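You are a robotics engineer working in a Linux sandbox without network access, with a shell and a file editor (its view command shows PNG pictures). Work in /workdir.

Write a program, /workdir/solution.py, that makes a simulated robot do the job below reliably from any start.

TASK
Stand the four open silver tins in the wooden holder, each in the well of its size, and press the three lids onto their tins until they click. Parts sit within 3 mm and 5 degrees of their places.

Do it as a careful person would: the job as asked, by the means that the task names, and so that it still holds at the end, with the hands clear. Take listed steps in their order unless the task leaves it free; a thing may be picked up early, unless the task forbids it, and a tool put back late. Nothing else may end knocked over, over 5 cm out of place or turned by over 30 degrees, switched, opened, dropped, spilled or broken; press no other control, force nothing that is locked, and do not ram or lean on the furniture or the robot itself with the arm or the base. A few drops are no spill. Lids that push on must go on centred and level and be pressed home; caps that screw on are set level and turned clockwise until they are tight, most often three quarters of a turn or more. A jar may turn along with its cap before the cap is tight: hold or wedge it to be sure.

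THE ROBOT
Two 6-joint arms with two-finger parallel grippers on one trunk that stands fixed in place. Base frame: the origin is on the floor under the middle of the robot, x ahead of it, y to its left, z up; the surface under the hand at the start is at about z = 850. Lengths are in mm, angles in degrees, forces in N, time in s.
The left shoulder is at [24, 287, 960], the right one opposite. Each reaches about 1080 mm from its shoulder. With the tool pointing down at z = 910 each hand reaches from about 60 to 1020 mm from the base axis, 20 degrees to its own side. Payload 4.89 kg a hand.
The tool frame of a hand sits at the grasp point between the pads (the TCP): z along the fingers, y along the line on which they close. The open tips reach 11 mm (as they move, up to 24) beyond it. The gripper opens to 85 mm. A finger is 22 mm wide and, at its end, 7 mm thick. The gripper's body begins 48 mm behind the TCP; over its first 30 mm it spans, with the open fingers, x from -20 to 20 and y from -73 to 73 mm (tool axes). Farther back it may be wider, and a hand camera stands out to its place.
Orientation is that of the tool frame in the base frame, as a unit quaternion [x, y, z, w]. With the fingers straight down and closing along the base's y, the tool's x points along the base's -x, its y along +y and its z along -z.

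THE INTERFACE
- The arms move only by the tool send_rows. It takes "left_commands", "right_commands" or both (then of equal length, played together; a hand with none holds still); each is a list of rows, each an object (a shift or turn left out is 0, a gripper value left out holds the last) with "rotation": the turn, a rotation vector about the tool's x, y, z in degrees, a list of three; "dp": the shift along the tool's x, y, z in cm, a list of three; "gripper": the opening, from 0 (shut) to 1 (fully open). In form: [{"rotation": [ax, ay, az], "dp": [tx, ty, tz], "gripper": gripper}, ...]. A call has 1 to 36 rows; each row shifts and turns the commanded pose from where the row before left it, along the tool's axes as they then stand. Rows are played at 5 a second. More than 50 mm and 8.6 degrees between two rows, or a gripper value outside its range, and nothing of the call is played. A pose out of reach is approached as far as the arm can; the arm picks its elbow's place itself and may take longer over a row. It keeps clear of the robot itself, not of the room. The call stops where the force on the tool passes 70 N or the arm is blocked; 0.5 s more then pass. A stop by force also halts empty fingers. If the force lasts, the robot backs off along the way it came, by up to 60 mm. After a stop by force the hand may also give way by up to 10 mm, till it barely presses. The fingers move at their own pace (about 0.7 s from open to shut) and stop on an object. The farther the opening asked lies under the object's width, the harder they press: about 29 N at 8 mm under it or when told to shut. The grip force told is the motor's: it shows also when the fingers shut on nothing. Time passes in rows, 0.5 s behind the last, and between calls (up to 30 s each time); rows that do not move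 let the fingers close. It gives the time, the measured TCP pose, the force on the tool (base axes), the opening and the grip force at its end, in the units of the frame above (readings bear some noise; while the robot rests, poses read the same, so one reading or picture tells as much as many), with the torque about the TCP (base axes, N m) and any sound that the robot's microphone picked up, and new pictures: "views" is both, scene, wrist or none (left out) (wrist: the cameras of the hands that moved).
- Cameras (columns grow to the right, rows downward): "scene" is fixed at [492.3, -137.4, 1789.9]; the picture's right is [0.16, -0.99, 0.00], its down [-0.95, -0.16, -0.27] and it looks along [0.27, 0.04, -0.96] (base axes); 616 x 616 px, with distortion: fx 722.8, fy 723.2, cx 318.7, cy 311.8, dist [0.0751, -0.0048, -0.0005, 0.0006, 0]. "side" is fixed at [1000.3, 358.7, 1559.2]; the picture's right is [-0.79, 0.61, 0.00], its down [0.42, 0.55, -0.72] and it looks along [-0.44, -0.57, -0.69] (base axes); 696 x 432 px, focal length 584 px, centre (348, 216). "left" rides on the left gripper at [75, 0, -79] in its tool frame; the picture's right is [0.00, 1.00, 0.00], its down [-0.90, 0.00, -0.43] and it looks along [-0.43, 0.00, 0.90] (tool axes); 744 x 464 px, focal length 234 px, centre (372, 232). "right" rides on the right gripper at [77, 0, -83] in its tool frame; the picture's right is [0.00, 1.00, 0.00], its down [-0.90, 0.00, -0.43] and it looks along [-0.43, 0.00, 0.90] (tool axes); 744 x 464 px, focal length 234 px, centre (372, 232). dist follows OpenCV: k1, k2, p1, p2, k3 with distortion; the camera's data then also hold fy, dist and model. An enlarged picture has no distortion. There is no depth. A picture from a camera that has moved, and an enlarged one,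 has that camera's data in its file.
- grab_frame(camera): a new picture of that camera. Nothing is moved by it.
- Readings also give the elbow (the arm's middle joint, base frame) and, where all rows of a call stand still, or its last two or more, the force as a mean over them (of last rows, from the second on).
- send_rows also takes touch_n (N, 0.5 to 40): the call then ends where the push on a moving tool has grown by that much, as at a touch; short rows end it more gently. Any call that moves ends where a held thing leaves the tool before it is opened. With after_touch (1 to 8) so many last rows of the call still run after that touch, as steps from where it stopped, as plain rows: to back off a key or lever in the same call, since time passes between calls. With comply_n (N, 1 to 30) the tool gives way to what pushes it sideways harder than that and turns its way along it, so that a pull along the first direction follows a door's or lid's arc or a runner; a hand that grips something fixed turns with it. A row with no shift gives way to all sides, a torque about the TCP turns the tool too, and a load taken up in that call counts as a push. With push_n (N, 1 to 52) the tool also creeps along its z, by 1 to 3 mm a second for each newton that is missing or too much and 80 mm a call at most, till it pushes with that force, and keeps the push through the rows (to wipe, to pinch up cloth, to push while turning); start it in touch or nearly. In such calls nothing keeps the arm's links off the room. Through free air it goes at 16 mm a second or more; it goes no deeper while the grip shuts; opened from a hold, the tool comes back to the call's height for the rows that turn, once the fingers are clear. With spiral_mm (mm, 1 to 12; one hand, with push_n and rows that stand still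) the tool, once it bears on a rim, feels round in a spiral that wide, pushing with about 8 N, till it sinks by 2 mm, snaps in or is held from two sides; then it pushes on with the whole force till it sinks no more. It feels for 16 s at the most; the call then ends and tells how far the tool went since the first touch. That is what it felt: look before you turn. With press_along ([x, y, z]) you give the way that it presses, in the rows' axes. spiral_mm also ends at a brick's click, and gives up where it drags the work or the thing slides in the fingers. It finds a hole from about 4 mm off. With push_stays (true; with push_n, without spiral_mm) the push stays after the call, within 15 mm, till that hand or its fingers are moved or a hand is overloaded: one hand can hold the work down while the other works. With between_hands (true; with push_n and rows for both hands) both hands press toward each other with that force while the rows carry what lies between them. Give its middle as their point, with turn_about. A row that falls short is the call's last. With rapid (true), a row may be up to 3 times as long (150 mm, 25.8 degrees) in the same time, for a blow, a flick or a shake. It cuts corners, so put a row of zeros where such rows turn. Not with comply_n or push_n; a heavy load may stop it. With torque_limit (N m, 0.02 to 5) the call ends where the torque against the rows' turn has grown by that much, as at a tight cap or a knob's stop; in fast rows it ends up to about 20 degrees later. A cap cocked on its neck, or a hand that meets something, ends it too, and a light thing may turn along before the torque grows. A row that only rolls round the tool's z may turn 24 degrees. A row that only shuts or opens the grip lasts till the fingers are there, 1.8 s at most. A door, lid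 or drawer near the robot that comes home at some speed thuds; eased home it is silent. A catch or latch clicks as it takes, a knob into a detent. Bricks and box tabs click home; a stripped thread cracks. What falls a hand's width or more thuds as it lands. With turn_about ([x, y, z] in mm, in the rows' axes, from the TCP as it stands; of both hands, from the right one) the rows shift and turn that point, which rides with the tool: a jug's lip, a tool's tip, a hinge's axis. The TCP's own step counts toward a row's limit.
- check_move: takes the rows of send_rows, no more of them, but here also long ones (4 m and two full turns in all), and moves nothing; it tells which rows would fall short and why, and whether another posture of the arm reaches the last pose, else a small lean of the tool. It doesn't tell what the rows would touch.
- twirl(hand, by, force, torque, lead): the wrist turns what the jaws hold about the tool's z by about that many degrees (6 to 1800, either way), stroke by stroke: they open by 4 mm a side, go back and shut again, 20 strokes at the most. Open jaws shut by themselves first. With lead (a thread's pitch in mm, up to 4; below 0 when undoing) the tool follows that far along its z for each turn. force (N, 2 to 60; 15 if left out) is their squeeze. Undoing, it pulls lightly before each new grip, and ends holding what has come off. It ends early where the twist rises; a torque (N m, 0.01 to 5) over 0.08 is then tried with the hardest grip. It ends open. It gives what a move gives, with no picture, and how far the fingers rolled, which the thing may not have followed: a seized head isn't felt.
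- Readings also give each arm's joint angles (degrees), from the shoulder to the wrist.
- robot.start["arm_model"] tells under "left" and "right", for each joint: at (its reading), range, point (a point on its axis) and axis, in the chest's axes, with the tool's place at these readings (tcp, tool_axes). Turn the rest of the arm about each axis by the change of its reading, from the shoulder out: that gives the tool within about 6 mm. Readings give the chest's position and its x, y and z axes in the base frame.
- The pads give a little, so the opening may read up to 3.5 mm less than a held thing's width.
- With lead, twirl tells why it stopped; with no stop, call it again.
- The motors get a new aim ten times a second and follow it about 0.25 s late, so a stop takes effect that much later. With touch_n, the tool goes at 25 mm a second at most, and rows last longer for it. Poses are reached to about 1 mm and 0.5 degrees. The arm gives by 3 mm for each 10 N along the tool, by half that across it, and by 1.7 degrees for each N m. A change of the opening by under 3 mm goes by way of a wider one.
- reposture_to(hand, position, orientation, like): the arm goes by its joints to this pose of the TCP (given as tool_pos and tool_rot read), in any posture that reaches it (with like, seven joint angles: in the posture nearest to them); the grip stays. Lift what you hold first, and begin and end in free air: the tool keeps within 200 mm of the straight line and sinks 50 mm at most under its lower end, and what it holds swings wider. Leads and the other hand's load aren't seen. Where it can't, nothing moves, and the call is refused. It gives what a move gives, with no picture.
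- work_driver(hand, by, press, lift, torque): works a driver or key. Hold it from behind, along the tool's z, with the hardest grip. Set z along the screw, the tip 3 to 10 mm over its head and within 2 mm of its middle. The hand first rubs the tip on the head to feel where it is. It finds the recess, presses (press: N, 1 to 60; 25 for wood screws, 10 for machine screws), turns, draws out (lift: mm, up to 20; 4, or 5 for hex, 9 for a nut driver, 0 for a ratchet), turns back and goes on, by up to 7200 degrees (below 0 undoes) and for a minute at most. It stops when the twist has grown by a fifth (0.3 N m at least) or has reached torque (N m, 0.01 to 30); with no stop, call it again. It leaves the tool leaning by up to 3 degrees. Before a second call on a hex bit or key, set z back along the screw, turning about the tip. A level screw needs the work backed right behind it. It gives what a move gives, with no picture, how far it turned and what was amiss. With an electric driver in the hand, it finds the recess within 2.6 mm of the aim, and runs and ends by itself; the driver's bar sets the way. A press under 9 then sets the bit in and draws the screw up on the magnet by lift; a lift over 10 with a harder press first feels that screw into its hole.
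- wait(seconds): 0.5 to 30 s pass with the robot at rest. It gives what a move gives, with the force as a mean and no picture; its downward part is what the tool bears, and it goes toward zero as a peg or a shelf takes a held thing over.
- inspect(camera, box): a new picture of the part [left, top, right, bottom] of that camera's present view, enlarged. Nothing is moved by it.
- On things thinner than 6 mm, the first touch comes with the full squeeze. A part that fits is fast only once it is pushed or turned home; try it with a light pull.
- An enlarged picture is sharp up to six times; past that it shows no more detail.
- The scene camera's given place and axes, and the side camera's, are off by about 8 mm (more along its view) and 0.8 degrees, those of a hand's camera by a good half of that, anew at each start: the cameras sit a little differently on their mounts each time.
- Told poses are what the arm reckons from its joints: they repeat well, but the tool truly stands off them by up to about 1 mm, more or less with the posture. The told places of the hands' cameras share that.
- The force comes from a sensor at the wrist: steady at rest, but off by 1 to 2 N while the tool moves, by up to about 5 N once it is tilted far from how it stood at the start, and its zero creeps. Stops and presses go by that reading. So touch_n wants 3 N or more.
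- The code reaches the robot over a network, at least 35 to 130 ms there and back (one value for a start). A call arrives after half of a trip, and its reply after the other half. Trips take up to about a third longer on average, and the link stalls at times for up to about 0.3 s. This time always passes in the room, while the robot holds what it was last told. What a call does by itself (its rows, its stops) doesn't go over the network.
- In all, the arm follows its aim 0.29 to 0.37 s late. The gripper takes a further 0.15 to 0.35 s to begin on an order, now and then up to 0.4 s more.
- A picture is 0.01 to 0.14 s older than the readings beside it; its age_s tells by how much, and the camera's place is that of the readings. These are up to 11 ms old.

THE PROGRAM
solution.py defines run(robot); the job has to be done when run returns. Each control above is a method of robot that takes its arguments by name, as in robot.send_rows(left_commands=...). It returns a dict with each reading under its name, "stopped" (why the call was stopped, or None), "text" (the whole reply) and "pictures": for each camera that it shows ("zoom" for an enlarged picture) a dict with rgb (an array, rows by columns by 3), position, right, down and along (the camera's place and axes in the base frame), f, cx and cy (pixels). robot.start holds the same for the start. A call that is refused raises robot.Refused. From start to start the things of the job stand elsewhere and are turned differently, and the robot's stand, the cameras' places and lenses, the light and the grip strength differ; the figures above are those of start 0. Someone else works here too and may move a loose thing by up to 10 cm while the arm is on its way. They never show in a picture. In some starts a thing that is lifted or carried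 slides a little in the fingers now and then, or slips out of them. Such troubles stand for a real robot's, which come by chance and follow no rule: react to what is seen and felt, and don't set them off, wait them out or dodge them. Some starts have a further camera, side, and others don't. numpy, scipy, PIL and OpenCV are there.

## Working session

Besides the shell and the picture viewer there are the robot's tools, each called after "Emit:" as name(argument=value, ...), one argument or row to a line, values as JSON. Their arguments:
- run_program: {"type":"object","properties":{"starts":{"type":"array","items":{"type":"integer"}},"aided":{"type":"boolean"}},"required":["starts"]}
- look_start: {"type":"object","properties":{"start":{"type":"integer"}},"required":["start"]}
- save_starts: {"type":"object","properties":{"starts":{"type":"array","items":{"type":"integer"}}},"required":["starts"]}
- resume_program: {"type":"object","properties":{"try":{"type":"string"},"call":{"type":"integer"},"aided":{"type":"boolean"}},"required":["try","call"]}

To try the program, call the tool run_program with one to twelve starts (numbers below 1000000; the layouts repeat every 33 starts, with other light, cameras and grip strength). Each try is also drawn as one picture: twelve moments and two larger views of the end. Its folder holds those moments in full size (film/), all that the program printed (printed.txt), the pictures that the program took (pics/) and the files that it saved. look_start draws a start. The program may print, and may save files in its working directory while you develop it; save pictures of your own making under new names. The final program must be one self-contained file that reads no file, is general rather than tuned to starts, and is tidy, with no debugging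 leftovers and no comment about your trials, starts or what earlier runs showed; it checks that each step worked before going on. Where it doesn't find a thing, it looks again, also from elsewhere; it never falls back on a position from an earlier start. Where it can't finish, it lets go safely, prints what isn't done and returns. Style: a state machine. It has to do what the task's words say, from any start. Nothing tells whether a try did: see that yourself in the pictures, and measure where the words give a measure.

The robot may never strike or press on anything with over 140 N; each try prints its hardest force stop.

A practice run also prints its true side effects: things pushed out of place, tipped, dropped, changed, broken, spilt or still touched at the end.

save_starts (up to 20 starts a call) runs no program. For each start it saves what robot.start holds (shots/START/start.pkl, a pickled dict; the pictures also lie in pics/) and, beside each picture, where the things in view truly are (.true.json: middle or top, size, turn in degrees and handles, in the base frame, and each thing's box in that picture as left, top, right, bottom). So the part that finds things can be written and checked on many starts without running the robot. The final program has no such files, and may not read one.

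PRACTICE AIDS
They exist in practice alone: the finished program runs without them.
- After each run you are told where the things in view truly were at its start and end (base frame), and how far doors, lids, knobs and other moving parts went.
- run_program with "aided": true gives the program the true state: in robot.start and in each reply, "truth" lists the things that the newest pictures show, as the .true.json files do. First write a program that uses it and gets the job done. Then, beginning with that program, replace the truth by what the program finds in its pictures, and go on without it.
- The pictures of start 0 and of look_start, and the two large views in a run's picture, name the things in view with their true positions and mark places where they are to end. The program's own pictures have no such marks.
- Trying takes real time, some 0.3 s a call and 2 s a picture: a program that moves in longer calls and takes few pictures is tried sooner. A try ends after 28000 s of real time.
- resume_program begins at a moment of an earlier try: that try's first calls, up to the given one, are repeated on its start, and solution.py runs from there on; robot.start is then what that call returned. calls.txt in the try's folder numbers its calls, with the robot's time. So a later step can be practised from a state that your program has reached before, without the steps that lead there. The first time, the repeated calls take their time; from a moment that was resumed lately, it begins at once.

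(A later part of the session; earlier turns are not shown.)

View /workdir/pics/a.png

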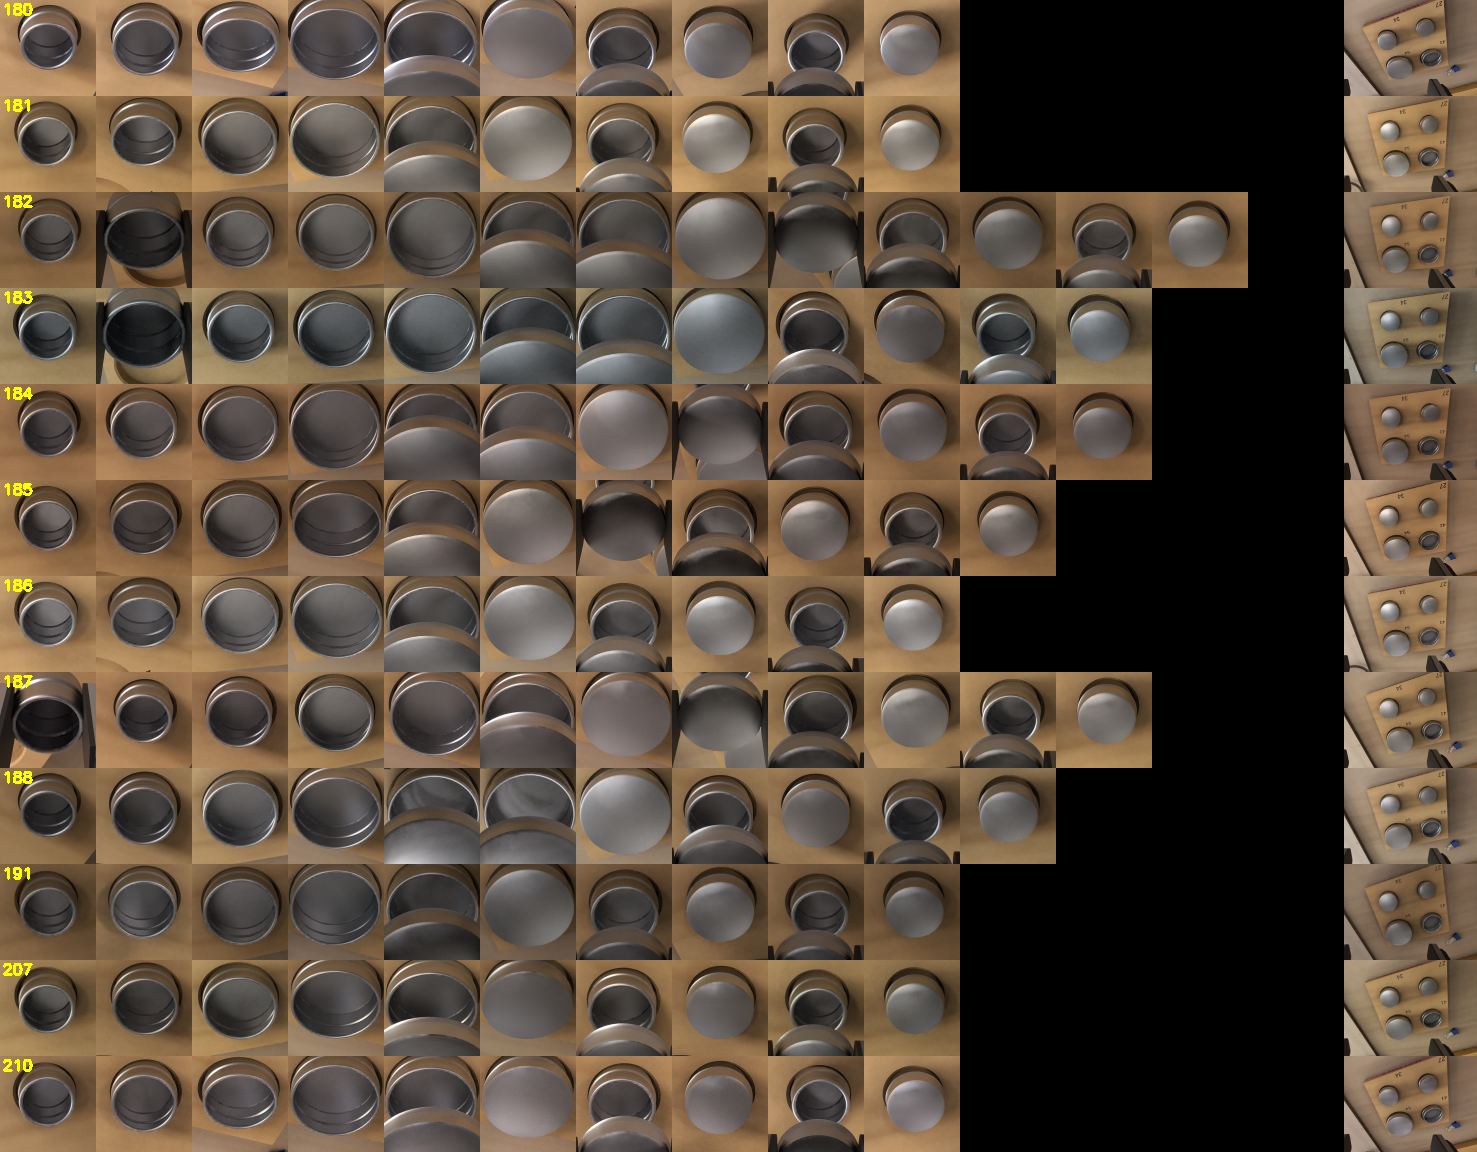

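View /workdir/runs/048_start187/film.png

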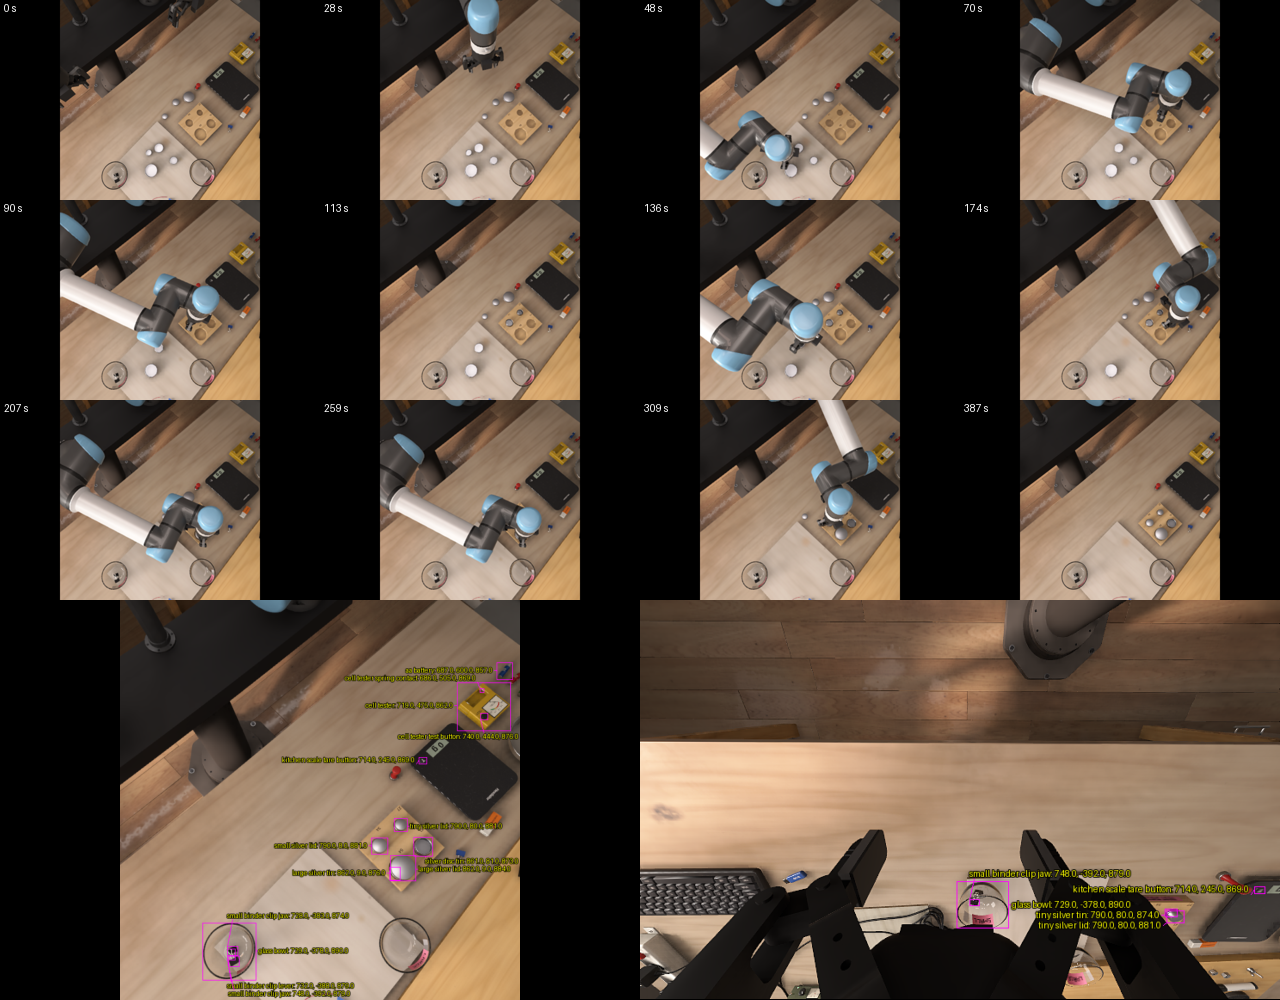

